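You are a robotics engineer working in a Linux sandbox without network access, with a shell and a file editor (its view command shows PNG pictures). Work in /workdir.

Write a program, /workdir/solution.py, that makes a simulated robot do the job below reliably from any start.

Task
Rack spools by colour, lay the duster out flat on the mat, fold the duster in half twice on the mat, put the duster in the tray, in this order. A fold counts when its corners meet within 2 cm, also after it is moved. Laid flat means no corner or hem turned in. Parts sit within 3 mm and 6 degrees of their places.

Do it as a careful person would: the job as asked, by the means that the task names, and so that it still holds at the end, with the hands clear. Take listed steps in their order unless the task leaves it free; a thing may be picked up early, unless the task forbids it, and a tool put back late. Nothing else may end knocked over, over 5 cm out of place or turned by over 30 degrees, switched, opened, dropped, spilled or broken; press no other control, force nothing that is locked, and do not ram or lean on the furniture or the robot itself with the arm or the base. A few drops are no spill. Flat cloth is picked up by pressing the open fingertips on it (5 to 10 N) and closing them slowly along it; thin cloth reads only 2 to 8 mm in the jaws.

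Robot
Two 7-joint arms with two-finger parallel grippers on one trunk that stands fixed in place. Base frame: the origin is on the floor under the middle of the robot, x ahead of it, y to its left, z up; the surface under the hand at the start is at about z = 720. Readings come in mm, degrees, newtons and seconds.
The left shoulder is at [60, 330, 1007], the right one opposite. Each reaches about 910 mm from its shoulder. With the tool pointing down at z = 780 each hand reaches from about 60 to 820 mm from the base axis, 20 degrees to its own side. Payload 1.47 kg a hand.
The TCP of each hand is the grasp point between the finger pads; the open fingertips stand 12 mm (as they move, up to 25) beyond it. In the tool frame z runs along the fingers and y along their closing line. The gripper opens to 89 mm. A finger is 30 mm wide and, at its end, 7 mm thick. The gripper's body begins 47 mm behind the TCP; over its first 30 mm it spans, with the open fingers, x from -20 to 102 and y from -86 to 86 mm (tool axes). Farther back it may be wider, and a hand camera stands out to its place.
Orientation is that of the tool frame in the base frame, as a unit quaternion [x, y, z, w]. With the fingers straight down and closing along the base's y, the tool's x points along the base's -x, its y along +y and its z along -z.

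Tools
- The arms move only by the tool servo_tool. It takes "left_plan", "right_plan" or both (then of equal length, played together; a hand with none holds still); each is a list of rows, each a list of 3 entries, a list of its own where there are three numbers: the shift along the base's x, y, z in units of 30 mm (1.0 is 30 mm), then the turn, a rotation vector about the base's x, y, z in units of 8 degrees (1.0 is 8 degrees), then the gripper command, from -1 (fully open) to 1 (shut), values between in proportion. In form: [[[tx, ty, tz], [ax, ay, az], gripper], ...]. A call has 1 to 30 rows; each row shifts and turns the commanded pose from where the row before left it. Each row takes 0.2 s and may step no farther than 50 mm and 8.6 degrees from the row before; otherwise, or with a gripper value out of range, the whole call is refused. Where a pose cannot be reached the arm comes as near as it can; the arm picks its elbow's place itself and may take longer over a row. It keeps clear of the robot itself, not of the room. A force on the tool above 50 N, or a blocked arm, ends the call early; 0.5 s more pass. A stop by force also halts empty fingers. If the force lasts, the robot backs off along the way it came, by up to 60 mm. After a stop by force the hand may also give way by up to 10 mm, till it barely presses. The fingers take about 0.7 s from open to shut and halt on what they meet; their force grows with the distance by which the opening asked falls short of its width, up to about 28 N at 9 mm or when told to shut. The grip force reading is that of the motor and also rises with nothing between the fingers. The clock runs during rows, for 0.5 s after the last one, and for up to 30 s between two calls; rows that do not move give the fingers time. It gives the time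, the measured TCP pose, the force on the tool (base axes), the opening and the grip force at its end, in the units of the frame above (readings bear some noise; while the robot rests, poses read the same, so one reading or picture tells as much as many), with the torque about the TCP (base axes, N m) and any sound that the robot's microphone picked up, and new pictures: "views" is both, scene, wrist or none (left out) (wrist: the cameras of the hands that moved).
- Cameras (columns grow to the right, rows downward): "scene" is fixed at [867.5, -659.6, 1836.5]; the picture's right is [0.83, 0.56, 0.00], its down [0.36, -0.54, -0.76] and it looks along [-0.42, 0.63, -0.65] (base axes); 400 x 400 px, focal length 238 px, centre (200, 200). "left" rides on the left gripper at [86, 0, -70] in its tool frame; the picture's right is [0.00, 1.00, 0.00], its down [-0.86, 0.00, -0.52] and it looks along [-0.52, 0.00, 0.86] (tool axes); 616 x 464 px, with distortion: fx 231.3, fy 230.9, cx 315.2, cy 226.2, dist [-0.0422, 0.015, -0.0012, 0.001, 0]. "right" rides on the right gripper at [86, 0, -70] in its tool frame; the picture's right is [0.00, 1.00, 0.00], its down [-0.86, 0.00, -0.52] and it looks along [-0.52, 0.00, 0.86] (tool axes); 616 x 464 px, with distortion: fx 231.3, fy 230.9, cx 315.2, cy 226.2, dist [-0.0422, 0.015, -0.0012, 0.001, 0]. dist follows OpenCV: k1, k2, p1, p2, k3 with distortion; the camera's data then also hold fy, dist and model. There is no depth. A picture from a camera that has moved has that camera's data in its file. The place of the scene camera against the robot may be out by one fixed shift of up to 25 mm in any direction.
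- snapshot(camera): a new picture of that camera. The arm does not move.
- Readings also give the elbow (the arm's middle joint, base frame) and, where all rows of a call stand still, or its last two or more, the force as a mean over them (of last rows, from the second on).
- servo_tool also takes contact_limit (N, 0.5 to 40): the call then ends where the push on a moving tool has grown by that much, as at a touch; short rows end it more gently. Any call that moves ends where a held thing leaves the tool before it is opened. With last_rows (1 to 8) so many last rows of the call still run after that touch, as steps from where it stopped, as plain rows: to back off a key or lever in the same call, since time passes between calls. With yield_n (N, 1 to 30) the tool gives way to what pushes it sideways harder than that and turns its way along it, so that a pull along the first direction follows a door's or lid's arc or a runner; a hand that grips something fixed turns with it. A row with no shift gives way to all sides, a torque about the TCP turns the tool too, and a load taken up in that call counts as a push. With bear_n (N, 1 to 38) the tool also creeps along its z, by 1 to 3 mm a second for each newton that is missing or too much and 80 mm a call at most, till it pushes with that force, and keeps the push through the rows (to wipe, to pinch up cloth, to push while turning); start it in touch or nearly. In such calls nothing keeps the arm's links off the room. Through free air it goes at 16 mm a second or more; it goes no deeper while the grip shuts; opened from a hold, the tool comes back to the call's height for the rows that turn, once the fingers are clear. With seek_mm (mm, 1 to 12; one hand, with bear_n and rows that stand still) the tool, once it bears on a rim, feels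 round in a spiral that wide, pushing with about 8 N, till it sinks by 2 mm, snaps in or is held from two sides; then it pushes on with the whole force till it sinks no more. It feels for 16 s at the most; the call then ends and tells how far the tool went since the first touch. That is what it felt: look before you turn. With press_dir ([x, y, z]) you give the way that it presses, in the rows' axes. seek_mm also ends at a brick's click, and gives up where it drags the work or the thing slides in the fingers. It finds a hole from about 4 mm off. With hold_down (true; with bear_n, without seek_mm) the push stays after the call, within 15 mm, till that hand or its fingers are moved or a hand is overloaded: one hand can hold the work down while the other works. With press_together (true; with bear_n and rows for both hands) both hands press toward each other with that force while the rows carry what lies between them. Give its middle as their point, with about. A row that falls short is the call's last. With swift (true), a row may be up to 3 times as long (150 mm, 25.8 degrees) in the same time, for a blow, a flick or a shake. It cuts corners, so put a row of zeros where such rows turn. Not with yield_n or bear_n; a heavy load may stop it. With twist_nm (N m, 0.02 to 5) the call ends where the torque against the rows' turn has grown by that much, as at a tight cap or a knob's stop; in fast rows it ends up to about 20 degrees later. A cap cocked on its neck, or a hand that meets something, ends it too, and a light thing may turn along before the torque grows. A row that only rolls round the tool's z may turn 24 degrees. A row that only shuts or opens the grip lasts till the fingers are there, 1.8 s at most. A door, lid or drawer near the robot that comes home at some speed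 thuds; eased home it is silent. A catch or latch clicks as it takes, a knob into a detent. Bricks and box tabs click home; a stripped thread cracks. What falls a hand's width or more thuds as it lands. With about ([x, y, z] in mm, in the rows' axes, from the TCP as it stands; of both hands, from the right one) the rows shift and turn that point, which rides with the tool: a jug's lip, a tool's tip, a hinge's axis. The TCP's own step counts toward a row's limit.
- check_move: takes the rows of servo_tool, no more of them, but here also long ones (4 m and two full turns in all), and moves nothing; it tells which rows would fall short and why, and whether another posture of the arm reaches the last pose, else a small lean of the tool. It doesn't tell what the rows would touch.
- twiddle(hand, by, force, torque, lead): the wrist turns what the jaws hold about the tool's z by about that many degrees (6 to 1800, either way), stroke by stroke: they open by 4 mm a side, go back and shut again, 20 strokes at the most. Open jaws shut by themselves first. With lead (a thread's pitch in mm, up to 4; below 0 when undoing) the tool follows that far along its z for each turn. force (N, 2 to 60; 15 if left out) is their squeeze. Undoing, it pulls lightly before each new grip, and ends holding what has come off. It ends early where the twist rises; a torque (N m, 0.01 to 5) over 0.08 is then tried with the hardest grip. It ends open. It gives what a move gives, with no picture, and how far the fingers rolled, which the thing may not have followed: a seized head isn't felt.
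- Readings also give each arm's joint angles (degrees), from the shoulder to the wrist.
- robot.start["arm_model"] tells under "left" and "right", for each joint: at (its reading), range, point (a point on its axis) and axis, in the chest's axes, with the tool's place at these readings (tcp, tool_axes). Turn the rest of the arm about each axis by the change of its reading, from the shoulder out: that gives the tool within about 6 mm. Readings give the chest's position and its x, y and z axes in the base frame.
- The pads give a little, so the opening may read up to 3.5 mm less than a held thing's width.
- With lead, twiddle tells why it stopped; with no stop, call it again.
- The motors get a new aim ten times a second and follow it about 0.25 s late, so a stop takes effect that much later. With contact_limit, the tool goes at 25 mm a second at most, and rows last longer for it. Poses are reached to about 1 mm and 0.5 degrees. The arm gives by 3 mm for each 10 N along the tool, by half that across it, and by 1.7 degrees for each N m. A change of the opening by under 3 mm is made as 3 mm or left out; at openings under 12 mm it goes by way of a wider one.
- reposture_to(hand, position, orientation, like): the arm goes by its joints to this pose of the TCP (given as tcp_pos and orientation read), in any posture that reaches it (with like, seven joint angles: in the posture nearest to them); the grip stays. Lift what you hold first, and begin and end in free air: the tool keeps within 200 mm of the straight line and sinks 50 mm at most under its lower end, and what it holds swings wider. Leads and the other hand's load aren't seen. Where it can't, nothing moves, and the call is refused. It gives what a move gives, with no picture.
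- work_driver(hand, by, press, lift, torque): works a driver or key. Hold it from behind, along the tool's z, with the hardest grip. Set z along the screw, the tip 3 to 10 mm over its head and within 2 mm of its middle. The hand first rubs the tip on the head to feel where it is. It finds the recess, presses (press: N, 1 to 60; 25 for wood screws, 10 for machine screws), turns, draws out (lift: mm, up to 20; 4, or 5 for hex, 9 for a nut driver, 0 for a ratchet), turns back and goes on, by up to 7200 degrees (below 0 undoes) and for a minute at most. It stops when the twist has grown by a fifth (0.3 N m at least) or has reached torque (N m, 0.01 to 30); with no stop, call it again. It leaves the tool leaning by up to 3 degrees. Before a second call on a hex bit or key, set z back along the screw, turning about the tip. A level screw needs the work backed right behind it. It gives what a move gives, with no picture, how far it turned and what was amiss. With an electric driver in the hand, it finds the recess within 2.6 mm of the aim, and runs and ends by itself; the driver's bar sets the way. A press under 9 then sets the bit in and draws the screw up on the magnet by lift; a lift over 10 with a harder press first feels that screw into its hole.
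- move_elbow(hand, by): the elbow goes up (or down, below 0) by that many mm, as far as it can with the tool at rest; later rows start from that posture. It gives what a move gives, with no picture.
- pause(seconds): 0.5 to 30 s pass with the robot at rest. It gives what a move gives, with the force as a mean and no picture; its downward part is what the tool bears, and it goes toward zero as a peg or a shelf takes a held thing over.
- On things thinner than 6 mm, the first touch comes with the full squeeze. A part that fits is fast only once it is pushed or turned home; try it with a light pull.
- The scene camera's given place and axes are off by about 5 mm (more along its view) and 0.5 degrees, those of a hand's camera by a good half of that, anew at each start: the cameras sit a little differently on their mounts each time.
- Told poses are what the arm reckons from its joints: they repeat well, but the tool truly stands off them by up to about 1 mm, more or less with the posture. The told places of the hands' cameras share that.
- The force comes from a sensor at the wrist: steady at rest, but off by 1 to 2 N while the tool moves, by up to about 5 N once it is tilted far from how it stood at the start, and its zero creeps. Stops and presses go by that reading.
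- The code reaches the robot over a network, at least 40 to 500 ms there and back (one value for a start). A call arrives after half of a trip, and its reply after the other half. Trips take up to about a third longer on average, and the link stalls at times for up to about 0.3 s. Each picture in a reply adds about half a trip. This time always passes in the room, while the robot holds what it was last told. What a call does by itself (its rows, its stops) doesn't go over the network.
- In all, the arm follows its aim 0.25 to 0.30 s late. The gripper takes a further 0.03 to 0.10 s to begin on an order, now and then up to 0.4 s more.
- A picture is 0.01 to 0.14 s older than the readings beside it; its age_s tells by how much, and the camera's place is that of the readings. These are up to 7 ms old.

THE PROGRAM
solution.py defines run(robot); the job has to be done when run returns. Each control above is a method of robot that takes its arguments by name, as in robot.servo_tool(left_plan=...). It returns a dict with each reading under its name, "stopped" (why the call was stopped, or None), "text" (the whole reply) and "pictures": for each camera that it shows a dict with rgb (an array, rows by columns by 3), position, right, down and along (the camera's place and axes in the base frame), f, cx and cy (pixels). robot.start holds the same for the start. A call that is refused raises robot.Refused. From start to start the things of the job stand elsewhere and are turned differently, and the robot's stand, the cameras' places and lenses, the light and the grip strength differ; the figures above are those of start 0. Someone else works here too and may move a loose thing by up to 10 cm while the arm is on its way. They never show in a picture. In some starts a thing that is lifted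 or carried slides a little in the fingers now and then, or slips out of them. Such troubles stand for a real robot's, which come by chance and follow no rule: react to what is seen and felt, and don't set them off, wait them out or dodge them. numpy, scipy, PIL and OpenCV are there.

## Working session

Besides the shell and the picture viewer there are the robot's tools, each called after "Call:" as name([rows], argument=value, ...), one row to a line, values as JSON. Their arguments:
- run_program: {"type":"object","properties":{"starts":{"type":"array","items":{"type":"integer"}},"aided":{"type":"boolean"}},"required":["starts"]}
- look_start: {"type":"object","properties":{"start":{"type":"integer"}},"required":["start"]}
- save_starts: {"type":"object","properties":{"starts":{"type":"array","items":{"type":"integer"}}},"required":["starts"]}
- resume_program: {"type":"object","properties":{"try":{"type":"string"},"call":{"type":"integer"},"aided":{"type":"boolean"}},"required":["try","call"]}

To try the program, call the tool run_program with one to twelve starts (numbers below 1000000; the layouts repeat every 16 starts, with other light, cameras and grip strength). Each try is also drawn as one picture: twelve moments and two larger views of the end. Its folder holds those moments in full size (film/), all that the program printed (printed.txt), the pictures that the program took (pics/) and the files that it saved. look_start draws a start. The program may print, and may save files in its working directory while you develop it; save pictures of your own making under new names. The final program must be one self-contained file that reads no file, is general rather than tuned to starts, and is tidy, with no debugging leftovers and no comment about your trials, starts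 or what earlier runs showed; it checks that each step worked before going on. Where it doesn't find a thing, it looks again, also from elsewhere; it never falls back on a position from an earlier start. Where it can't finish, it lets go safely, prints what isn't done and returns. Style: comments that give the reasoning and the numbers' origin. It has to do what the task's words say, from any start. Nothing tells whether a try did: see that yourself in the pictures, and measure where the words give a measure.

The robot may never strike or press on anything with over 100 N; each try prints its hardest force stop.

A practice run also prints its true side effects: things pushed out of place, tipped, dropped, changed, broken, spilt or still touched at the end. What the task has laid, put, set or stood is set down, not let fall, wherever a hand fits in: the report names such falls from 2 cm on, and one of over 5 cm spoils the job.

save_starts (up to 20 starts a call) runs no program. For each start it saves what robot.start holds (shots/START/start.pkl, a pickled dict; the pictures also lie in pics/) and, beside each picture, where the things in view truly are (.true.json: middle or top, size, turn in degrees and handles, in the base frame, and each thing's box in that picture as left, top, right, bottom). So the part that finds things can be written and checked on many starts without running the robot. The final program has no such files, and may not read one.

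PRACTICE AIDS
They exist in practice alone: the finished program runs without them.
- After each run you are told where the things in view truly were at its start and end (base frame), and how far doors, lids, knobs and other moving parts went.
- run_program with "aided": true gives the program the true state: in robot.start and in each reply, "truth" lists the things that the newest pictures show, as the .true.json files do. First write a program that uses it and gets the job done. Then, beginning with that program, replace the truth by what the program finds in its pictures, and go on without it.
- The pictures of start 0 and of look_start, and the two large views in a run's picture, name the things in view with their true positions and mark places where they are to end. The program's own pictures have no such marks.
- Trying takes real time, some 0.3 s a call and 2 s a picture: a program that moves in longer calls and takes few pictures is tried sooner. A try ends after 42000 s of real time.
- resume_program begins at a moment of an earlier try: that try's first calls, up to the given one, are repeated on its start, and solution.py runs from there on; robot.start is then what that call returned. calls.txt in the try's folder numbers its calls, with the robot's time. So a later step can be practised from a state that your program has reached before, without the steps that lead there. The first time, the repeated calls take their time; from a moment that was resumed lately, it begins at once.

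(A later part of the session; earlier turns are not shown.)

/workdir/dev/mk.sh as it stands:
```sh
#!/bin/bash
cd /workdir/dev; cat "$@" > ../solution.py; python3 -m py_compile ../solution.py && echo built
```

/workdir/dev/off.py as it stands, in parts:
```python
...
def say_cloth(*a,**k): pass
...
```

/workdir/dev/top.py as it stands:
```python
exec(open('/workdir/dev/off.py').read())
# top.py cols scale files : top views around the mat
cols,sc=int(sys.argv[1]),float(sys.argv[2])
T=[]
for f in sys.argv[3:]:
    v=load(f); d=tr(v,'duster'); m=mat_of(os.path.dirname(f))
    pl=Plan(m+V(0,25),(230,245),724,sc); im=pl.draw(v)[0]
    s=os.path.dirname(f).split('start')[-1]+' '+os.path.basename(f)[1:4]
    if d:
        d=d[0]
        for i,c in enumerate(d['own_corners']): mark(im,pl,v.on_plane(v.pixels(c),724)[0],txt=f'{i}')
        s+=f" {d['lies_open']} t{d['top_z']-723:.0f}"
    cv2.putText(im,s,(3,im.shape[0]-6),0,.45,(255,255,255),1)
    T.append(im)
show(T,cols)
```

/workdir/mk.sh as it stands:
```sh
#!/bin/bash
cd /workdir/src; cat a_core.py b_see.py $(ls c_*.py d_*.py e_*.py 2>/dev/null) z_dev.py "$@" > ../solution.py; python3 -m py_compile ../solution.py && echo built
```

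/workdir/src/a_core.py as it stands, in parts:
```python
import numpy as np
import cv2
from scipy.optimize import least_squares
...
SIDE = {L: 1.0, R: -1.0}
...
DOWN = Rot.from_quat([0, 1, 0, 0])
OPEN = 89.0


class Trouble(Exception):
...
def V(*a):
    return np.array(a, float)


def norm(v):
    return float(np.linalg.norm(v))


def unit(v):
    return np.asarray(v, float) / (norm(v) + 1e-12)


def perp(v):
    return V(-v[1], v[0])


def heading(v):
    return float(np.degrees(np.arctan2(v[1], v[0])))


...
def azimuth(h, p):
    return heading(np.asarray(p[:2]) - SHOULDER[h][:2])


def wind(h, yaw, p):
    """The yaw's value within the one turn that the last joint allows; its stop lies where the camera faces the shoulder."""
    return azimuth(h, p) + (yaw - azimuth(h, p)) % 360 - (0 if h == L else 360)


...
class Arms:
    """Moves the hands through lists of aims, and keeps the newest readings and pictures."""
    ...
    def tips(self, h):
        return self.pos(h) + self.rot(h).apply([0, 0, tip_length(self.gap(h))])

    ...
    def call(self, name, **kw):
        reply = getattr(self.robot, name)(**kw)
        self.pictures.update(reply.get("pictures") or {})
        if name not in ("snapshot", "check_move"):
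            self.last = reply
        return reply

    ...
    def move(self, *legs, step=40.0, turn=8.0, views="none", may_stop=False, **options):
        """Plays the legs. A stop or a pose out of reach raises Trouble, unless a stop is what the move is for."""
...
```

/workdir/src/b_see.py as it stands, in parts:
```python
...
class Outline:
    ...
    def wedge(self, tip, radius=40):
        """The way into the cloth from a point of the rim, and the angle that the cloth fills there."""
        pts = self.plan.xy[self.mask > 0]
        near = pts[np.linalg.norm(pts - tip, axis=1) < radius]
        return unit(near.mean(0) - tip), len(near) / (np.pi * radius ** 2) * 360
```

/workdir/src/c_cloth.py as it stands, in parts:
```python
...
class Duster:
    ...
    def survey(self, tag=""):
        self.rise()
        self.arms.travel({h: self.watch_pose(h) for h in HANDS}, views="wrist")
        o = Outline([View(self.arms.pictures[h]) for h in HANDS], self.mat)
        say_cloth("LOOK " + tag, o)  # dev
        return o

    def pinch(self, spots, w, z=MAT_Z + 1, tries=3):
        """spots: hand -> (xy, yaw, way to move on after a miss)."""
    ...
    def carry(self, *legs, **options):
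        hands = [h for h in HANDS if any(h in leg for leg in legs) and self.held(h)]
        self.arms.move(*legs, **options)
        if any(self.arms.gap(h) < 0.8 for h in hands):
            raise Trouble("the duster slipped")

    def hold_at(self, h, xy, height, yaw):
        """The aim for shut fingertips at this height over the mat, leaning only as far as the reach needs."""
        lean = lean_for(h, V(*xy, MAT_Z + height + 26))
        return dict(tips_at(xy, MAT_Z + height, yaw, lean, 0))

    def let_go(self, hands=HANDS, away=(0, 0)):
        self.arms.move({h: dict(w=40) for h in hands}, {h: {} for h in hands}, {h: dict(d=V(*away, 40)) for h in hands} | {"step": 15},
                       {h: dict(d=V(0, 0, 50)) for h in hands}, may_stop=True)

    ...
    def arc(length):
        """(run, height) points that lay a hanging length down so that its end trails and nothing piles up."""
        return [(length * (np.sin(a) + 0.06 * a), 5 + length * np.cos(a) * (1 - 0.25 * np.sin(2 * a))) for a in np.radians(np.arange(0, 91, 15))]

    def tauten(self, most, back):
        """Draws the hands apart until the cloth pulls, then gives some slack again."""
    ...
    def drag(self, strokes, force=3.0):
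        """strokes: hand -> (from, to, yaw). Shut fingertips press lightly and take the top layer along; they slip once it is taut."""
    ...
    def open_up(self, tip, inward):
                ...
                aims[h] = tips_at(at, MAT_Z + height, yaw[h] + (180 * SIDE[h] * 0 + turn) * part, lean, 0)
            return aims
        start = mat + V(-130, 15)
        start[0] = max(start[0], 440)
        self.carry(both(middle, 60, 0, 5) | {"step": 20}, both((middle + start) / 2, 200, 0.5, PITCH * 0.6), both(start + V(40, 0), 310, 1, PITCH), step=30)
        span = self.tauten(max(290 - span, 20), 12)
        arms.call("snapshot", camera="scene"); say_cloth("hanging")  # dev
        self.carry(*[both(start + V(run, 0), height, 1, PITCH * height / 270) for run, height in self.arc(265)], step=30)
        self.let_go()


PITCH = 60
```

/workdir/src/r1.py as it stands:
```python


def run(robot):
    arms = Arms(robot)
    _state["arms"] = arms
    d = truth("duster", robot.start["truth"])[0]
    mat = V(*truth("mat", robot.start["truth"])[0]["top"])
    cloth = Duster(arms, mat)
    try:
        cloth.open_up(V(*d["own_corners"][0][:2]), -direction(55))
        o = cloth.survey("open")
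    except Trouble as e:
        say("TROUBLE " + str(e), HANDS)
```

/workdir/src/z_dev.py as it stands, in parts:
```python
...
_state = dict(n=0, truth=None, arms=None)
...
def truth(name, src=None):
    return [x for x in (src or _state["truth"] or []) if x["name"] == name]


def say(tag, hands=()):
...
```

```bash
cd /workdir; python3 dev/top.py 3 1.0 runs/039_start2/p035_left.png runs/039_start3/p039_left.png runs/039_start6/p035_left.png runs/039_start9/p039_left.png runs/039_start10/p039_left.png runs/039_start13/p044_left.png; for s in 2 3 6 9 10 13; do tail -n 3 runs/039_start$s/log.txt; done
```

```text
[30 t=90] taut | l [537, 68, 1059] y226 l60,0 F[2.0, -3.9, -0.3] g1.9 | r [535, -191, 1054] y-39 l59,-0 F[0.6, 0.4, 0.1] g1.9
[32 t=91] hanging open 0.15 top 1060 [[557,74,1060],[566,52,774],[547,-211,797],[574,-185,1040]]
[35 t=102] LOOK open area 75.9 open 0.95 top 747 [[823,82,732],[542,51,734],[552,-211,724],[825,-185,728]]
[34 t=96] taut | l [457, 108, 1059] y231 l60,-0 F[0.4, -1.3, 0.3] g2.0 | r [455, -128, 1056] y-33 l60,-0 F[2.0, 1.4, -1.2] g1.1
[36 t=97] hanging open 0.12 top 1070 [[479,116,1059],[491,75,771],[482,-187,799],[497,-135,1070]]
[39 t=107] LOOK open area 74.4 open 0.95 top 735 [[740,122,731],[458,77,724],[487,-193,724],[774,-135,723]]
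[30 t=78] taut | l [456, 350, 1060] y224 l60,0 F[-0.3, -2.2, 0.2] g2.0 | r [457, 128, 1054] y-43 l60,0 F[-0.3, 1.9, 0.0] g1.6
[32 t=79] hanging open 0.17 top 1065 [[476,359,1065],[503,319,778],[476,93,803],[512,168,1024]]
[35 t=90] LOOK open area 61.8 open 0.82 top 759 [[745,361,734],[467,313,724],[511,84,725],[760,155,724]]
[34 t=96] taut | l [487, 101, 1060] y231 l60,-0 F[0.8, -2.5, -0.6] g1.9 | r [485, -123, 1056] y-35 l60,0 F[1.4, 1.8, 0.4] g1.9
[36 t=97] hanging open 0.16 top 1067 [[504,113,1065],[518,76,780],[491,-160,815],[530,-132,1067]]
[39 t=108] LOOK open area 59.2 open 0.78 top 763 [[773,115,746],[497,73,724],[574,-182,724],[775,-137,725]]
[34 t=90] taut | l [487, 7, 1059] y233 l60,0 F[0.1, -0.5, -0.1] g2.0 | r [486, -229, 1053] y-54 l60,-0 F[1.2, -0.1, -0.8] g2.4
[36 t=91] hanging open 0.17 top 1065 [[501,17,1065],[512,-39,780],[508,-299,839],[545,-230,1035]]
[39 t=102] LOOK open area 60.0 open 0.78 top 759 [[772,18,747],[496,-47,724],[608,-293,727],[794,-200,726]]
[39 t=114] taut | l [458, 207, 1059] y217 l60,-0 F[-2.9, -0.9, -0.1] g1.6 | r [456, -25, 1054] y-57 l60,0 F[2.3, 0.3, 0.5] g1.9
[41 t=115] hanging open 0.12 top 1065 [[445,264,837],[453,182,1026],[484,-45,1055],[468,16,773]]
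[44 t=126] LOOK open area 69.0 open 0.93 top 736 [[529,265,721],[809,200,723],[747,-48,724],[465,14,736]]
```

View /workdir/dev/v/a.png

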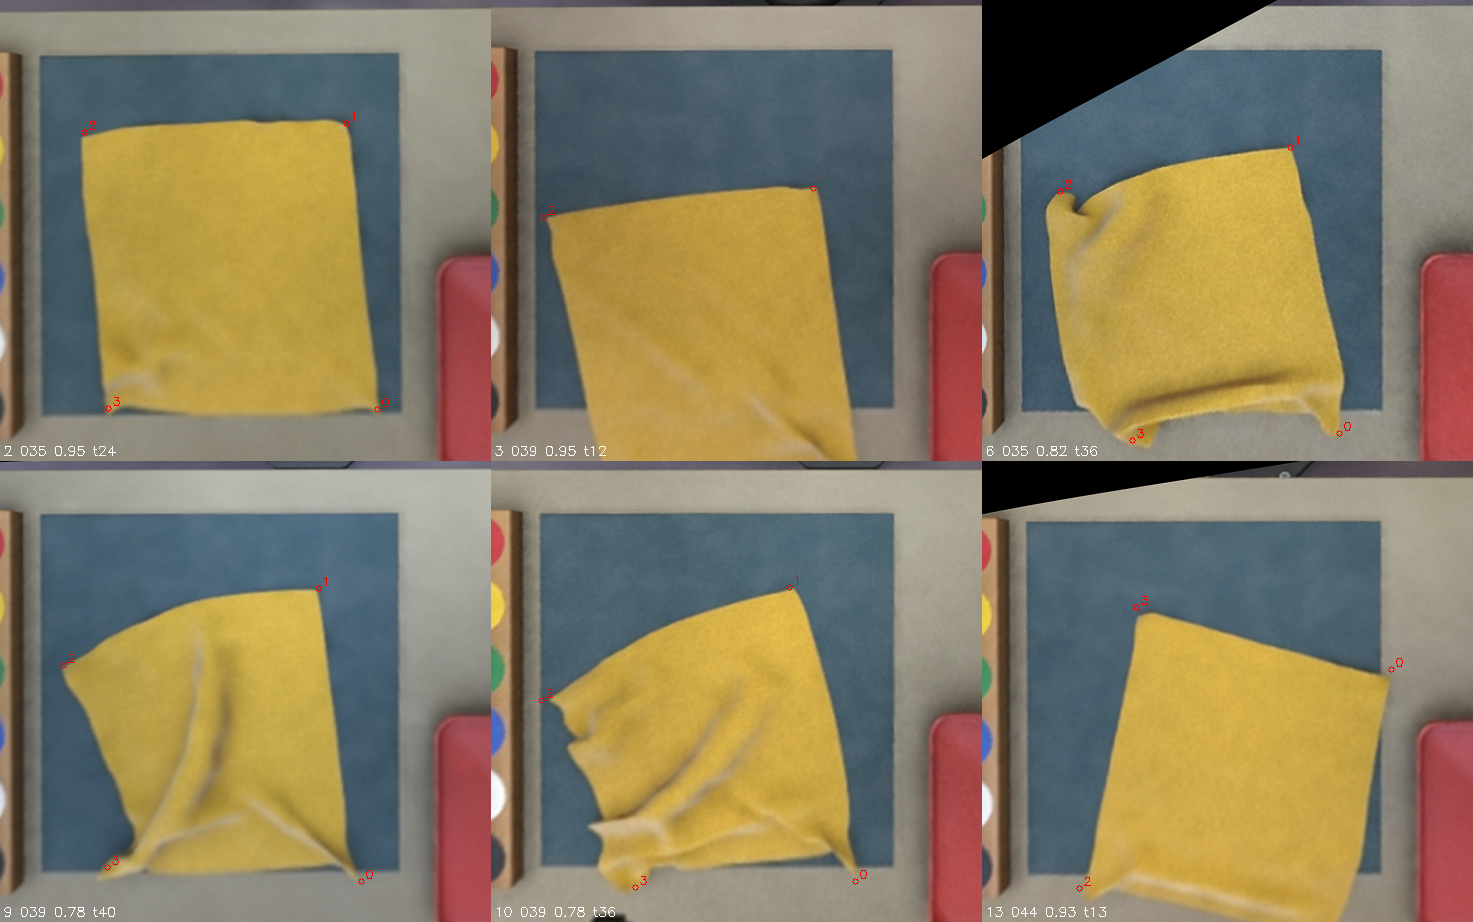

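```bash
cd /workdir; python3 - <<'E'
import re
p='src/b_see.py'; s=open(p).read()
s+='''
    def corners(self):
        """The four rim points that span the most: near right, far right, far left, near left."""
        hull = cv2.approxPolyDP(cv2.convexHull(self.rim.astype(np.float32)), 1.5, True)[:, 0].astype(float)
        quads = hull[np.array(list(combinations(range(len(hull)), 4)))]
        d1, d2 = quads[:, 2] - quads[:, 0], quads[:, 3] - quads[:, 1]
        quad = quads[np.argmax(abs(d1[:, 0] * d2[:, 1] - d1[:, 1] * d2[:, 0]))]
        quad = quad[np.argsort([heading(c - quad.mean(0)) for c in quad])]
        return np.roll(quad, -np.argmax([np.sum(np.roll(quad, -k, 0) * SQUARE) for k in range(4)]), 0)
'''
open(p,'w').write(s)
p='src/a_core.py'; s=open(p).read()
s=s.replace("import numpy as np\n","from itertools import combinations\n\nimport numpy as np\n",1)
s=s.replace("OPEN = 89.0\n","OPEN = 89.0\nSQUARE = np.array([[-1.0, -1.0], [1.0, -1.0], [1.0, 1.0], [-1.0, 1.0]])\n")
open(p,'w').write(s)
p='src/c_cloth.py'; s=open(p).read()
s=s.replace('''        self.let_go()


PITCH''','''        self.unpinch(HANDS)

    def unpinch(self, hands, w=56):
        """Opens the fingers while they press on the mat, so that they draw the pinched ridge flat again."""
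        arms = self.arms
        arms.move({h: {} for h in hands} | {"rows": 3}, bear_n=4)
        arms.move({h: dict(w=w) for h in hands} | {"rows": 6}, bear_n=4, may_stop=True)
        say("unpinch", hands)  # dev
        arms.move({h: dict(d=V(0, 0, 90)) for h in hands}, may_stop=True)

    def stroke(self, o, pair, goal):
        q = o.corners()
        strokes = {}
        for h, i in zip(HANDS, sorted(pair, key=lambda i: -q[i][1])):
            a = q[i] + o.wedge(q[i])[0] * 22
            b = goal[i] - SQUARE[i] * 15.5
            strokes[h] = (a, b, azimuth(h, a) + SIDE[h] * 25)
        self.drag(strokes)

    def smooth(self):
        last = None
        for k in range(6):
            o = self.survey(f"smooth {k}")
            q = o.corners()
            sides = np.linalg.norm(q - np.roll(q, -1, 0), axis=1)
            size = np.clip([max(sides[0], sides[2]), max(sides[1], sides[3])], 276, 300)
            centre = self.mat + V(0, 10)
            goal = centre + SQUARE * (size / 2 + 4)
            off = centre - q.mean(0)
            if norm(off) > 25 and last is None:
                pair = (0, 3) if off[0] < 0 else (1, 2)
            else:
                pairs = [(0, 2), (1, 3), (0, 3), (1, 2)]
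                lack = {p: norm(goal[p[0]] - goal[p[1]]) - norm(q[p[0]] - q[p[1]]) for p in pairs if p != last}
                pair = max(lack, key=lack.get)
            say(f"sides {sides.round()} pair {pair}")  # dev
            self.stroke(o, pair, goal)
            last = pair


PITCH''')
open(p,'w').write(s)
p='src/r1.py'; s=open(p).read()
s=s.replace('o = cloth.survey("open")','cloth.smooth()\n        cloth.survey("end")')
open(p,'w').write(s)
E
./mk.sh r1.py
```

```text
built
```

Call:
run_program(starts=[2,3,6,9,10,13], aided=true)

```text
start 2: the program ran to its end; ended at 166 s after 71 calls; force stops 0; side effects: none; picture: runs/040_start2/film.png
truly, at the start (base frame, mm): spool middle [562.0, -565.0, 746.0], turned 124.0 degrees; spool middle [540.0, -404.0, 746.0], turned 77.0 degrees; spool middle [751.0, -514.0, 746.0], turned 25.0 degrees; spool middle [634.0, -402.0, 746.0], turned 117.0 degrees; spool middle [551.0, -484.0, 746.0], turned 31.0 degrees; spool middle [758.0, -404.0, 746.0], turned -158.0 degrees; duster middle [507.0, 302.0, 739.0], its own corners [[547.0, 394.0, 721.0], [494.0, 308.0, 721.0], [549.0, 285.0, 727.0], [549.0, 359.0, 721.0]], 28% lying open; mat top [650.0, -75.0, 723.0], turned -90.0 degrees; duster tray top [780.0, 250.0, 724.0], turned -90.0 degrees
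truly, at the end (base frame, mm): spool middle [562.0, -565.0, 746.0], turned 124.0 degrees; spool middle [540.0, -404.0, 746.0], turned 77.0 degrees; spool middle [751.0, -514.0, 746.0], turned 25.0 degrees; spool middle [634.0, -402.0, 746.0], turned 117.0 degrees; spool middle [551.0, -484.0, 746.0], turned 31.0 degrees; spool middle [758.0, -404.0, 746.0], turned -158.0 degrees; duster middle [641.0, -60.0, 725.0], its own corners [[790.0, 73.0, 728.0], [495.0, 79.0, 731.0], [501.0, -197.0, 724.0], [781.0, -198.0, 735.0]], 97% lying open; mat top [650.0, -75.0, 723.0], turned -90.0 degrees; duster tray top [780.0, 250.0, 724.0], turned -90.0 degrees; spool rack middle [655.0, -305.0, 749.0], turned -90.0 degrees; tray middle [780.0, 250.0, 731.0], turned -90.0 degrees

start 3: the program ran to its end; ended at 37 s after 13 calls; force stops 0; side effects: duster is still touched; picture: runs/040_start3/film.png
truly, at the start (base frame, mm): spool middle [563.0, -403.0, 746.0], turned -93.0 degrees; spool middle [347.0, -368.0, 746.0], turned 15.0 degrees; spool middle [748.0, -323.0, 746.0], turned -6.0 degrees; spool middle [472.0, -347.0, 746.0], turned -165.0 degrees; spool middle [420.0, -489.0, 746.0], turned -128.0 degrees; spool middle [665.0, -339.0, 746.0], turned 116.0 degrees; duster middle [406.0, 361.0, 737.0], its own corners [[440.0, 469.0, 721.0], [406.0, 383.0, 720.0], [395.0, 326.0, 755.0], [460.0, 416.0, 721.0]], 24% lying open; mat top [500.0, -25.0, 723.0], turned -90.0 degrees; duster tray top [630.0, 300.0, 724.0], turned -90.0 degrees; tray middle [630.0, 300.0, 731.0], turned -90.0 degrees; blue shorts middle [504.0, -798.0, 740.0], its own corners (two of the hem, then the upper outer ends) [[566.0, -874.0, 751.0], [466.0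, -805.0, 721.0], [569.0, -786.0, 722.0], [542.0, -893.0, 730.0]], the middle of its top edge [614.0, -854.0, 723.0], 25% lying open
truly, at the end (base frame, mm): spool middle [563.0, -403.0, 746.0], turned -93.0 degrees; spool middle [347.0, -368.0, 746.0], turned 15.0 degrees; spool middle [748.0, -323.0, 746.0], turned -6.0 degrees; spool middle [472.0, -347.0, 746.0], turned -165.0 degrees; spool middle [420.0, -489.0, 746.0], turned -128.0 degrees; spool middle [665.0, -339.0, 746.0], turned 116.0 degrees; duster middle [431.0, 70.0, 731.0], its own corners [[430.0, 276.0, 739.0], [489.0, 0.0, 732.0], [460.0, -112.0, 724.0], [488.0, 27.0, 733.0]], 33% lying open; mat top [500.0, -25.0, 723.0], turned -90.0 degrees; duster tray top [630.0, 300.0, 724.0], turned -90.0 degrees; spool rack middle [505.0, -255.0, 749.0], turned -90.0 degrees; tray middle [630.0, 300.0, 731.0], turned -90.0 degrees; magnifying glass middle [685.0, 622.0, 729.0], turned -70.0 degrees

start 6: the program ran to its end; ended at 159 s after 75 calls; force stops 0; side effects: none; picture: runs/040_start6/film.png
truly, at the start (base frame, mm): spool middle [538.0, -297.0, 746.0], turned 76.0 degrees; spool middle [386.0, -131.0, 746.0], turned 117.0 degrees; spool middle [701.0, -138.0, 746.0], turned -4.0 degrees; spool middle [538.0, -93.0, 746.0], turned -4.0 degrees; spool middle [434.0, -238.0, 746.0], turned 172.0 degrees; spool middle [615.0, -104.0, 746.0], turned -5.0 degrees; duster middle [411.0, 517.0, 736.0], its own corners [[448.0, 635.0, 721.0], [405.0, 545.0, 721.0], [372.0, 500.0, 722.0], [468.0, 520.0, 721.0]], 27% lying open; mat top [550.0, 225.0, 723.0], turned -90.0 degrees; duster tray top [680.0, 550.0, 724.0], turned -90.0 degrees; spool rack middle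 [555.0, -5.0, 749.0], turned -90.0 degrees; tray middle [680.0, 550.0, 731.0], turned -90.0 degrees
truly, at the end (base frame, mm): spool middle [538.0, -297.0, 746.0], turned 76.0 degrees; spool middle [386.0, -131.0, 746.0], turned 117.0 degrees; spool middle [701.0, -138.0, 746.0], turned -4.0 degrees; spool middle [538.0, -93.0, 746.0], turned -4.0 degrees; spool middle [434.0, -238.0, 746.0], turned 172.0 degrees; spool middle [615.0, -104.0, 746.0], turned -5.0 degrees; duster middle [547.0, 225.0, 725.0], its own corners [[685.0, 364.0, 729.0], [407.0, 369.0, 724.0], [432.0, 98.0, 724.0], [692.0, 91.0, 734.0]], 93% lying open; mat top [550.0, 225.0, 723.0], turned -90.0 degrees; duster tray top [680.0, 550.0, 724.0], turned -90.0 degrees; spool rack middle [555.0, -5.0, 749.0], turned -90.0 degrees; tray middle [680.0, 550.0, 731.0], turned -90.0 degrees

start 9: the program ran to its end; ended at 174 s after 71 calls; force stops 0; side effects: none; picture: runs/040_start9/film.png
truly, at the start (base frame, mm): spool middle [570.0, -417.0, 746.0], turned -19.0 degrees; spool middle [474.0, -346.0, 746.0], turned -55.0 degrees; spool middle [717.0, -467.0, 746.0], turned -45.0 degrees; spool middle [600.0, -326.0, 746.0], turned -2.0 degrees; spool middle [454.0, -445.0, 746.0], turned 10.0 degrees; spool middle [667.0, -346.0, 746.0], turned 19.0 degrees; duster middle [468.0, 258.0, 735.0], its own corners [[476.0, 380.0, 721.0], [443.0, 270.0, 721.0], [436.0, 210.0, 731.0], [517.0, 299.0, 721.0]], 33% lying open; mat top [600.0, -25.0, 723.0], turned -90.0 degrees; duster tray top [730.0, 300.0, 724.0], turned -90.0 degrees; blue shorts middle [604.0, -798.0, 740.0], its own corners (two of the hem, then the upper outer ends) [[666.0, -874.0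, 751.0], [566.0, -805.0, 721.0], [669.0, -786.0, 722.0], [642.0, -893.0, 730.0]], the middle of its top edge [714.0, -854.0, 723.0], 25% lying open; tray middle [730.0, 300.0, 731.0], turned -90.0 degrees
truly, at the end (base frame, mm): spool middle [570.0, -417.0, 746.0], turned -19.0 degrees; spool middle [474.0, -346.0, 746.0], turned -55.0 degrees; spool middle [717.0, -467.0, 746.0], turned -45.0 degrees; spool middle [600.0, -326.0, 746.0], turned -2.0 degrees; spool middle [454.0, -445.0, 746.0], turned 10.0 degrees; spool middle [667.0, -346.0, 746.0], turned 19.0 degrees; duster middle [599.0, -12.0, 724.0], its own corners [[746.0, 125.0, 729.0], [452.0, 126.0, 724.0], [453.0, -149.0, 724.0], [748.0, -151.0, 725.0]], 100% lying open; mat top [600.0, -25.0, 723.0], turned -90.0 degrees; duster tray top [730.0, 300.0, 724.0], turned -90.0 degrees; spool rack middle [605.0, -255.0, 749.0], turned -90.0 degrees; tray middle [730.0, 300.0, 731.0], turned -90.0 degrees

start 10: the program ran to its end; ended at 151 s after 67 calls; force stops 0; side effects: none; picture: runs/040_start10/film.png
truly, at the start (base frame, mm): spool middle [609.0, -655.0, 746.0], turned 136.0 degrees; spool middle [555.0, -522.0, 746.0], turned 24.0 degrees; spool middle [749.0, -522.0, 746.0], turned -54.0 degrees; spool middle [621.0, -441.0, 746.0], turned -47.0 degrees; spool middle [431.0, -492.0, 746.0], turned 68.0 degrees; spool middle [746.0, -436.0, 746.0], turned -6.0 degrees; duster middle [477.0, 170.0, 737.0], its own corners [[490.0, 282.0, 721.0], [451.0, 180.0, 721.0], [462.0, 145.0, 766.0], [538.0, 214.0, 721.0]], 27% lying open; mat top [600.0, -125.0, 723.0], turned -90.0 degrees; duster tray top [730.0, 200.0, 724.0], turned -90.0 degrees; spool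 rack middle [605.0, -355.0, 749.0], turned -90.0 degrees; tray middle [730.0, 200.0, 731.0], turned -90.0 degrees
truly, at the end (base frame, mm): spool middle [609.0, -655.0, 746.0], turned 136.0 degrees; spool middle [555.0, -522.0, 746.0], turned 24.0 degrees; spool middle [749.0, -522.0, 746.0], turned -54.0 degrees; spool middle [621.0, -441.0, 746.0], turned -47.0 degrees; spool middle [431.0, -492.0, 746.0], turned 68.0 degrees; spool middle [746.0, -436.0, 746.0], turned -6.0 degrees; duster middle [614.0, -131.0, 724.0], its own corners [[766.0, -1.0, 725.0], [470.0, 9.0, 724.0], [468.0, -261.0, 724.0], [749.0, -263.0, 724.0]], 99% lying open; mat top [600.0, -125.0, 723.0], turned -90.0 degrees; duster tray top [730.0, 200.0, 724.0], turned -90.0 degrees; spool rack middle [605.0, -355.0, 749.0], turned -90.0 degrees; tray middle [730.0, 200.0, 731.0], turned -90.0 degrees

start 13: the program ran to its end; ended at 113 s after 40 calls; force stops 0; side effects: none; picture: runs/040_start13/film.png
truly, at the start (base frame, mm): spool middle [540.0, -363.0, 746.0], turned 7.0 degrees; spool middle [358.0, -316.0, 746.0], turned 118.0 degrees; spool middle [572.0, -438.0, 746.0], turned -66.0 degrees; spool middle [498.0, -274.0, 746.0], turned -142.0 degrees; spool middle [447.0, -437.0, 746.0], turned -47.0 degrees; spool middle [586.0, -250.0, 746.0], turned 7.0 degrees; duster middle [414.0, 389.0, 736.0], its own corners [[478.0, 479.0, 721.0], [427.0, 399.0, 721.0], [417.0, 363.0, 734.0], [473.0, 433.0, 721.0]], 29% lying open; mat top [550.0, 75.0, 723.0], turned -90.0 degrees; duster tray top [680.0, 400.0, 724.0], turned -90.0 degrees; spool rack middle [555.0, -155.0, 749.0], turned -90.0 degrees; tray middle [680.0, 400.0, 731.0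], turned -90.0 degrees
truly, at the end (base frame, mm): spool middle [540.0, -363.0, 746.0], turned 7.0 degrees; spool middle [358.0, -316.0, 746.0], turned 118.0 degrees; spool middle [572.0, -438.0, 746.0], turned -66.0 degrees; spool middle [498.0, -274.0, 746.0], turned -142.0 degrees; spool middle [447.0, -437.0, 746.0], turned -47.0 degrees; spool middle [586.0, -250.0, 746.0], turned 7.0 degrees; duster middle [476.0, 278.0, 730.0], its own corners [[502.0, 196.0, 739.0], [456.0, 138.0, 729.0], [452.0, 197.0, 729.0], [476.0, 325.0, 734.0]], 37% lying open; mat top [550.0, 75.0, 723.0], turned -90.0 degrees; duster tray top [680.0, 400.0, 724.0], turned -90.0 degrees; tray middle [680.0, 400.0, 731.0], turned -90.0 degrees; spool rack middle [555.0, -155.0, 749.0], turned -90.0 degrees; magnifying glass middle [735.0, 722.0, 729.0], turned -70.0 degrees
```

```bash
cd /workdir; cat > dev/seq.sh <<'E'
#!/bin/bash
# seq.sh run scale ncols starts... : last ncols left-camera top views per start
r=$1; sc=$2; n=$3; shift 3; F=""
for s in "$@"; do f=$(ls runs/${r}_start$s/p*_left.png | tail -n $n); c=$(echo $f | wc -w); l=$(echo $f | awk '{print $NF}'); for i in $(seq $c $((n-1))); do f="$f $l"; done; F="$F $f"; done
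python3 dev/top.py $n $sc $F
E
chmod +x dev/seq.sh; dev/seq.sh 040 1.9 7 2 3 6 9 10 13; for s in 2 3 6 9 10 13; do echo == $s; grep -E "sides|TROUB|LOOK end|!" runs/040_start$s/log.txt | grep -v "as much as" | cut -c1-150; done
```

```text
== 2
[41 t=107] sides [258. 251. 275. 205.] pair (0, 3)
[46 t=117] sides [270. 250. 290. 267.] pair (1, 2)
[51 t=127] sides [258. 269. 293. 266.] pair (0, 2)
[56 t=138] sides [274. 269. 277. 264.] pair (1, 3)
[61 t=148] sides [270. 267. 294. 271.] pair (0, 2)
[66 t=157] sides [283. 270. 294. 273.] pair (1, 3)
[71 t=166] LOOK end area 78.0 open 0.97 top 741 [[790,73,728],[495,79,731],[501,-197,724],[781,-198,735]]
== 3
   ! 13 stopped in row 2 (right hand): the held thing left the tool; the commanded pose is now the measured one
[13 t=36] TROUBLE stopped in row 2 (right hand): the held thing left the tool; the commanded pose is now the measured one | l [430, 259, 754] y270 l0,
== 6
[45 t=105] sides [197. 214. 268. 190.] pair (0, 3)
[50 t=115] sides [289. 233. 277. 193.] pair (0, 2)
[55 t=123] sides [286. 252. 244. 194.] pair (0, 3)
[60 t=132] sides [287. 253. 242. 197.] pair (1, 3)
[65 t=142] sides [245. 260. 263. 256.] pair (0, 2)
[70 t=150] sides [237. 261. 277. 256.] pair (1, 3)
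[75 t=159] LOOK end area 72.6 open 0.93 top 744 [[685,364,729],[407,369,724],[432,98,724],[692,91,734]]
== 9
[41 t=111] sides [252. 228. 278. 267.] pair (0, 3)
[46 t=122] sides [281. 259. 288. 272.] pair (1, 3)
[51 t=133] sides [289. 267. 289. 271.] pair (0, 2)
[56 t=143] sides [287. 269. 285. 270.] pair (1, 3)
[61 t=153] sides [289. 271. 288. 273.] pair (0, 2)
[66 t=164] sides [288. 270. 289. 270.] pair (1, 3)
[71 t=174] LOOK end area 80.3 open 1.0 top 729 [[746,125,729],[452,126,724],[453,-149,724],[748,-151,725]]
== 10
[37 t=96] sides [200. 243. 276. 268.] pair (0, 3)
[42 t=106] sides [253. 252. 291. 263.] pair (0, 2)
[47 t=115] sides [245. 263. 285. 256.] pair (1, 3)
[52 t=124] sides [256. 263. 292. 272.] pair (0, 2)
[57 t=133] sides [273. 268. 287. 229.] pair (0, 3)
[62 t=142] sides [267. 262. 285. 260.] pair (1, 3)
[67 t=151] LOOK end area 76.3 open 0.99 top 737 [[766,-1,725],[470,9,724],[468,-261,724],[749,-263,724]]
== 13
[40 t=113] TROUBLE the duster stays bunched | l [480, 358, 844] y90 l0,0 F[-0.1, -0.2, 0.1] g40.0 | r [480, 4, 1030] y0 l-0,0 F[0.4, 0.3, -0.2] g88.8ls: cannot access 'runs/040_start3/p*_left.png': No such file or directory
ls: cannot access 'runs/040_start13/p*_left.png': No such file or directory
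```

View /workdir/dev/v/a.png

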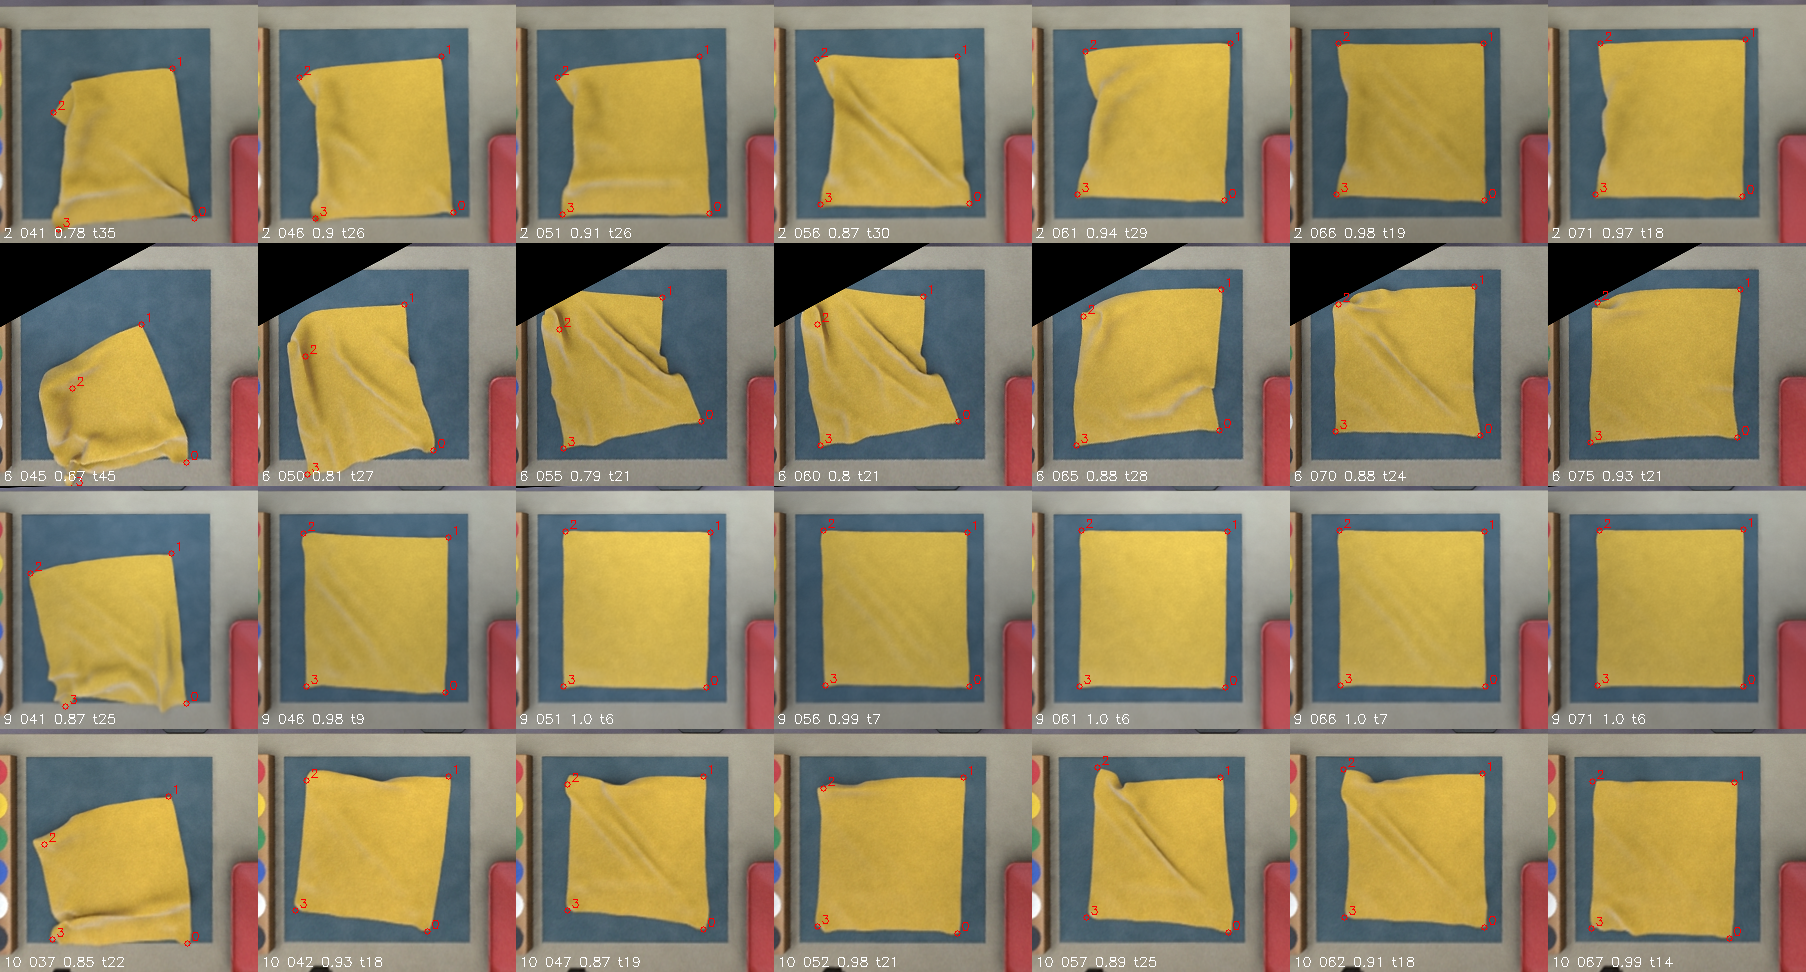

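```bash
cd /workdir; cat runs/040_start3/log.txt | cut -c1-200; grep -E "tip|pinch" runs/040_start13/log.txt | cut -c1-150; grep -A8 "def nip" dev/prim.py | head -30
python3 - <<'E'
p='src/c_cloth.py'; s=open(p).read()
s=s.replace('''

PITCH = 60''','''
    def relay(self, o):
        arms, mat = self.arms, self.mat
        q = o.corners()
        v = unit(q[3] - q[0])
        u = -perp(v)
        spots = {h: (q[i] + u * 35 - v * SIDE[h] * 13, wind(h, heading(-v * SIDE[h]), q[i]), u * 3) for h, i in ((L, 3), (R, 0))}
        self.pinch(spots, 48)
        span = norm((arms.tips(L) - arms.tips(R))[:2])
        def both(x, height):
            return {h: self.hold_at(h, mat + V(x, 10 + SIDE[h] * span / 2), height, 270 * SIDE[h]) for h in HANDS}
        self.carry({h: dict(d=V(0, 0, 40)) for h in HANDS} | {"step": 20}, both(0, 200), both(130, 280), step=30)
        span = self.tauten(30, 4)
        arms.call("snapshot", camera="scene"); say_cloth("hanging")  # dev
        self.carry(*[both(140 - run, height + 12) for run, height in self.arc(235)], step=30)
        self.carry(both(-100, 3), step=8)
        self.unpinch(HANDS, shift=V(-20, 0, 0))


PITCH = 60''')
s=s.replace("def unpinch(self, hands, w=56):","def unpinch(self, hands, w=56, shift=0):").replace('''arms.move({h: dict(w=w) for h in hands} | {"rows": 6}, bear_n=4''','''arms.move({h: dict(w=w, d=shift) for h in hands} | {"rows": 6}, bear_n=4''')
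open(p,'w').write(s)
E
cat > src/r2.py <<'E'


def start_up(robot):
    arms = Arms(robot)
    _state["arms"] = arms
    arms.call("snapshot", camera="scene")
    mat = V(*truth("mat")[0]["top"])
    return arms, Duster(arms, mat)


def run(robot):
    arms, cloth = start_up(robot)
    try:
        cloth.relay(cloth.survey())
        cloth.relay(cloth.survey())
        cloth.survey("end")
    except Trouble as e:
        say("TROUBLE " + str(e), HANDS)
E
./mk.sh r2.py
```

```text
[6 t=17] pinch w40 | l [430, 451, 746] y235 l0,1 F[0.1, -0.1, 8.2] g2.0
[9 t=30] trail area 23.5 open 0.33 top 752 [[430,276,739],[489,-1,732],[450,-113,724],[488,26,733]]
[9 t=30] tip [ 454. -112.] angle 84 length 371
   ! 13 stopped in row 2 (right hand): the held thing left the tool; the commanded pose is now the measured one
[13 t=36] TROUBLE stopped in row 2 (right hand): the held thing left the tool; the commanded pose is now the measured one | l [430, 259, 754] y270 l0,0 F[-0.1, 0.3, -0.2] g2.0 | r [453, -90, 747] y-84
[6 t=16] pinch w40 | l [467, 462, 747] y235 l0,0 F[0.2, -0.1, 7.3] g2.4
[9 t=29] tip [541. 136.] angle 140 length 232
[15 t=42] pinch w40 | l [538, 156, 751] y97 l0,-0 F[-1.8, 0.0, 5.2] g0.0
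[19 t=50] pinch w45 | l [538, 162, 750] y97 l0,0 F[-2.1, -0.4, 6.2] g0.0
[23 t=57] pinch w50 | l [538, 170, 753] y97 l0,-0 F[-1.6, 1.2, 6.9] g4.9
[26 t=69] tip [534. 164.] angle 125 length 201
[32 t=86] pinch w40 | l [530, 184, 750] y105 l0,-0 F[-0.7, -0.5, 6.9] g1.1
[36 t=98] pinch w45 | l [528, 189, 750] y104 l-0,-0 F[-1.0, -0.4, 6.8] g1.9
[39 t=110] tip [451. 151.] angle 115 length 208
def nip(b, spec, w=48, zs=724, force=7, views="none", approach=True, tries=3):
    """spec: hand -> (xy of the lowest fingertip edge, yaw, lean)"""
    hs = list(spec)
    at = {h: (wind(h, spec[h][1], spec[h][0]), np.array(spec[h][2], float)) for h in hs}
    xy = {h: spec[h][0] + unit(at[h][1]) * 15 * min(1, np.linalg.norm(at[h][1]) / 8) for h in hs}
    if approach:
        fast(b, {h: dict(p=tcp_for(xy[h], zs + 70, *at[h], w), yaw=at[h][0], lean=at[h][1], w=w) for h in hs})
    for k in range(tries):
        b.move([{h: dict(p=tcp_for(xy[h], zs + 12, *at[h], w), yaw=at[h][0], lean=at[h][1], w=w) for h in hs}, {h: {} for h in hs}])
built
```

Call:
resume_program(try="040_start2", call=71, aided=true)

```text
start 2: the program ran to its end; ended at 239 s after 31 calls; force stops 0; side effects: none; picture: runs/041_start2/film.png
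truly, at the start (base frame, mm): spool middle [562.0, -565.0, 746.0], turned 124.0 degrees; spool middle [540.0, -404.0, 746.0], turned 77.0 degrees; spool middle [751.0, -514.0, 746.0], turned 25.0 degrees; spool middle [634.0, -402.0, 746.0], turned 117.0 degrees; spool middle [551.0, -484.0, 746.0], turned 31.0 degrees; spool middle [758.0, -404.0, 746.0], turned -158.0 degrees; duster middle [507.0, 302.0, 739.0], its own corners [[547.0, 394.0, 721.0], [494.0, 308.0, 721.0], [549.0, 285.0, 727.0], [549.0, 359.0, 721.0]], 28% lying open; mat top [650.0, -75.0, 723.0], turned -90.0 degrees; duster tray top [780.0, 250.0, 724.0], turned -90.0 degrees
truly, at the end (base frame, mm): spool middle [562.0, -565.0, 746.0], turned 124.0 degrees; spool middle [540.0, -404.0, 746.0], turned 77.0 degrees; spool middle [751.0, -514.0, 746.0], turned 25.0 degrees; spool middle [634.0, -402.0, 746.0], turned 117.0 degrees; spool middle [551.0, -484.0, 746.0], turned 31.0 degrees; spool middle [758.0, -404.0, 746.0], turned -158.0 degrees; duster middle [600.0, -73.0, 727.0], its own corners [[756.0, 35.0, 728.0], [507.0, 72.0, 729.0], [512.0, -202.0, 724.0], [667.0, -224.0, 733.0]], 72% lying open; mat top [650.0, -75.0, 723.0], turned -90.0 degrees; duster tray top [780.0, 250.0, 724.0], turned -90.0 degrees; spool rack middle [655.0, -305.0, 749.0], turned -90.0 degrees; tray middle [780.0, 250.0, 731.0], turned -90.0 degrees
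```

Call:
resume_program(try="040_start10", call=42, aided=true)

```text
start 10: the program ran to its end; ended at 178 s after 31 calls; force stops 0; side effects: none; picture: runs/042_start10/film.png
truly, at the start (base frame, mm): spool middle [609.0, -655.0, 746.0], turned 136.0 degrees; spool middle [555.0, -522.0, 746.0], turned 24.0 degrees; spool middle [749.0, -522.0, 746.0], turned -54.0 degrees; spool middle [621.0, -441.0, 746.0], turned -47.0 degrees; spool middle [431.0, -492.0, 746.0], turned 68.0 degrees; spool middle [746.0, -436.0, 746.0], turned -6.0 degrees; duster middle [477.0, 170.0, 737.0], its own corners [[490.0, 282.0, 721.0], [451.0, 180.0, 721.0], [462.0, 145.0, 766.0], [538.0, 214.0, 721.0]], 27% lying open; mat top [600.0, -125.0, 723.0], turned -90.0 degrees; duster tray top [730.0, 200.0, 724.0], turned -90.0 degrees; spool rack middle [605.0, -355.0, 749.0], turned -90.0 degrees; tray middle [730.0, 200.0, 731.0], turned -90.0 degrees
truly, at the end (base frame, mm): spool middle [609.0, -655.0, 746.0], turned 136.0 degrees; spool middle [555.0, -522.0, 746.0], turned 24.0 degrees; spool middle [749.0, -522.0, 746.0], turned -54.0 degrees; spool middle [621.0, -441.0, 746.0], turned -47.0 degrees; spool middle [431.0, -492.0, 746.0], turned 68.0 degrees; spool middle [746.0, -436.0, 746.0], turned -6.0 degrees; duster middle [530.0, -121.0, 728.0], its own corners [[642.0, 14.0, 727.0], [458.0, -5.0, 723.0], [502.0, -241.0, 724.0], [636.0, -249.0, 724.0]], 61% lying open; mat top [600.0, -125.0, 723.0], turned -90.0 degrees; duster tray top [730.0, 200.0, 724.0], turned -90.0 degrees; spool rack middle [605.0, -355.0, 749.0], turned -90.0 degrees; tray middle [730.0, 200.0, 731.0], turned -90.0 degrees
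truly, parts that move: window handle turns from 0 (shut) to 90 (open) degrees: 0 at the start, 0 to 0 on the way, 0 at the end
```

```bash
cd /workdir; cat runs/041_start2/log.txt runs/042_start10/log.txt | grep -v "as much" | cut -c1-190; python3 dev/top.py 3 1.2 runs/041_start2/p*_left.png runs/042_start10/p*_left.png
```

```text
[3 t=169] LOOK  area 78.2 open 0.97 top 741 [[790,73,728],[495,79,731],[501,-197,724],[781,-198,735]]
[7 t=183] pinch w48 | l [534, 63, 749] y272 l0,-0 F[-1.6, 0.9, 8.8] g2.6 | r [542, -182, 750] y-268 l0,0 F[-1.4, 0.0, 7.3] g2.6
[9 t=189] taut | l [766, 65, 1027] y270 l26,-10 F[0.0, -2.4, -0.3] g2.6 | r [771, -190, 1028] y-270 l19,4 F[0.2, 1.3, 0.0] g2.6
[11 t=190] hanging open 0.09 top 1022 [[791,75,765],[769,72,985],[776,-202,981],[797,-193,766]]
[15 t=199] unpinch | l [530, 60, 746] y270 l0,-0 F[-0.1, -0.1, 0.0] g55.7 | r [531, -189, 748] y-270 l0,0 F[0.0, -0.3, 0.2] g56.0
[17 t=204] LOOK  area 66.9 open 0.84 top 744 [[757,76,728],[505,73,729],[523,-202,724],[756,-195,736]]
[21 t=218] pinch w48 | l [546, 59, 750] y273 l0,0 F[1.0, -0.8, 7.2] g1.9 | r [563, -185, 750] y-266 l0,0 F[0.0, -0.3, 5.3] g3.2
[23 t=223] taut | l [766, 64, 1028] y270 l26,-10 F[0.2, -2.5, -0.2] g1.9 | r [770, -190, 1027] y-270 l19,4 F[0.2, 1.4, 0.0] g3.2
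[25 t=224] hanging open 0.13 top 1024 [[799,34,768],[767,70,988],[772,-202,983],[823,-215,832]]
[29 t=234] unpinch | l [530, 58, 747] y270 l0,-0 F[0.4, 0.0, 0.1] g56.3 | r [530, -187, 751] y-270 l0,0 F[-0.1, -0.2, -0.2] g56.0
[31 t=239] LOOK end area 56.6 open 0.72 top 748 [[756,35,728],[507,72,729],[512,-202,724],[667,-224,733]]
[3 t=108] LOOK  area 72.4 open 0.93 top 741 [[753,-24,726],[460,16,724],[466,-253,724],[713,-275,724]]
[7 t=123] pinch w48 | l [497, 2, 749] y268 l0,-0 F[0.1, 0.5, 7.7] g2.4 | r [487, -235, 750] y-272 l-0,-0 F[-3.3, -0.1, 7.5] g2.4
[9 t=128] taut | l [720, 13, 1027] y270 l19,-9 F[0.2, -1.2, 0.0] g2.4 | r [726, -239, 1027] y-270 l8,1 F[0.3, 1.4, -0.6] g2.4
[11 t=129] hanging open 0.1 top 1022 [[748,-5,764],[726,14,983],[732,-251,968],[723,-263,785]]
[15 t=138] unpinch | l [479, 6, 746] y270 l-0,-0 F[-0.1, 0.1, 0.9] g55.6 | r [480, -235, 752] y-270 l-0,0 F[0.2, 0.1, 0.0] g56.4
[17 t=143] LOOK  area 63.9 open 0.83 top 753 [[708,1,724],[455,18,724],[492,-249,724],[690,-265,724]]
[21 t=157] pinch w48 | l [506, 3, 749] y268 l1,-0 F[0.9, -0.1, 6.8] g2.8 | r [497, -241, 749] y-272 l0,-0 F[-0.6, 0.2, 7.0] g2.4
[23 t=163] taut | l [718, 17, 1027] y270 l19,-9 F[0.0, -1.6, -0.3] g2.8 | r [726, -240, 1027] y-270 l8,1 F[0.3, 1.9, -0.4] g2.4
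[25 t=164] hanging open 0.11 top 1023 [[733,16,818],[719,12,966],[735,-240,934],[732,-247,819]]
[29 t=173] unpinch | l [480, 10, 750] y270 l-0,0 F[-0.1, 0.0, 0.4] g56.0 | r [480, -240, 750] y-270 l-0,0 F[0.3, 0.4, 0.1] g56.0
[31 t=178] LOOK end area 46.5 open 0.61 top 753 [[642,14,727],[458,-5,723],[502,-241,724],[636,-249,724]]
```

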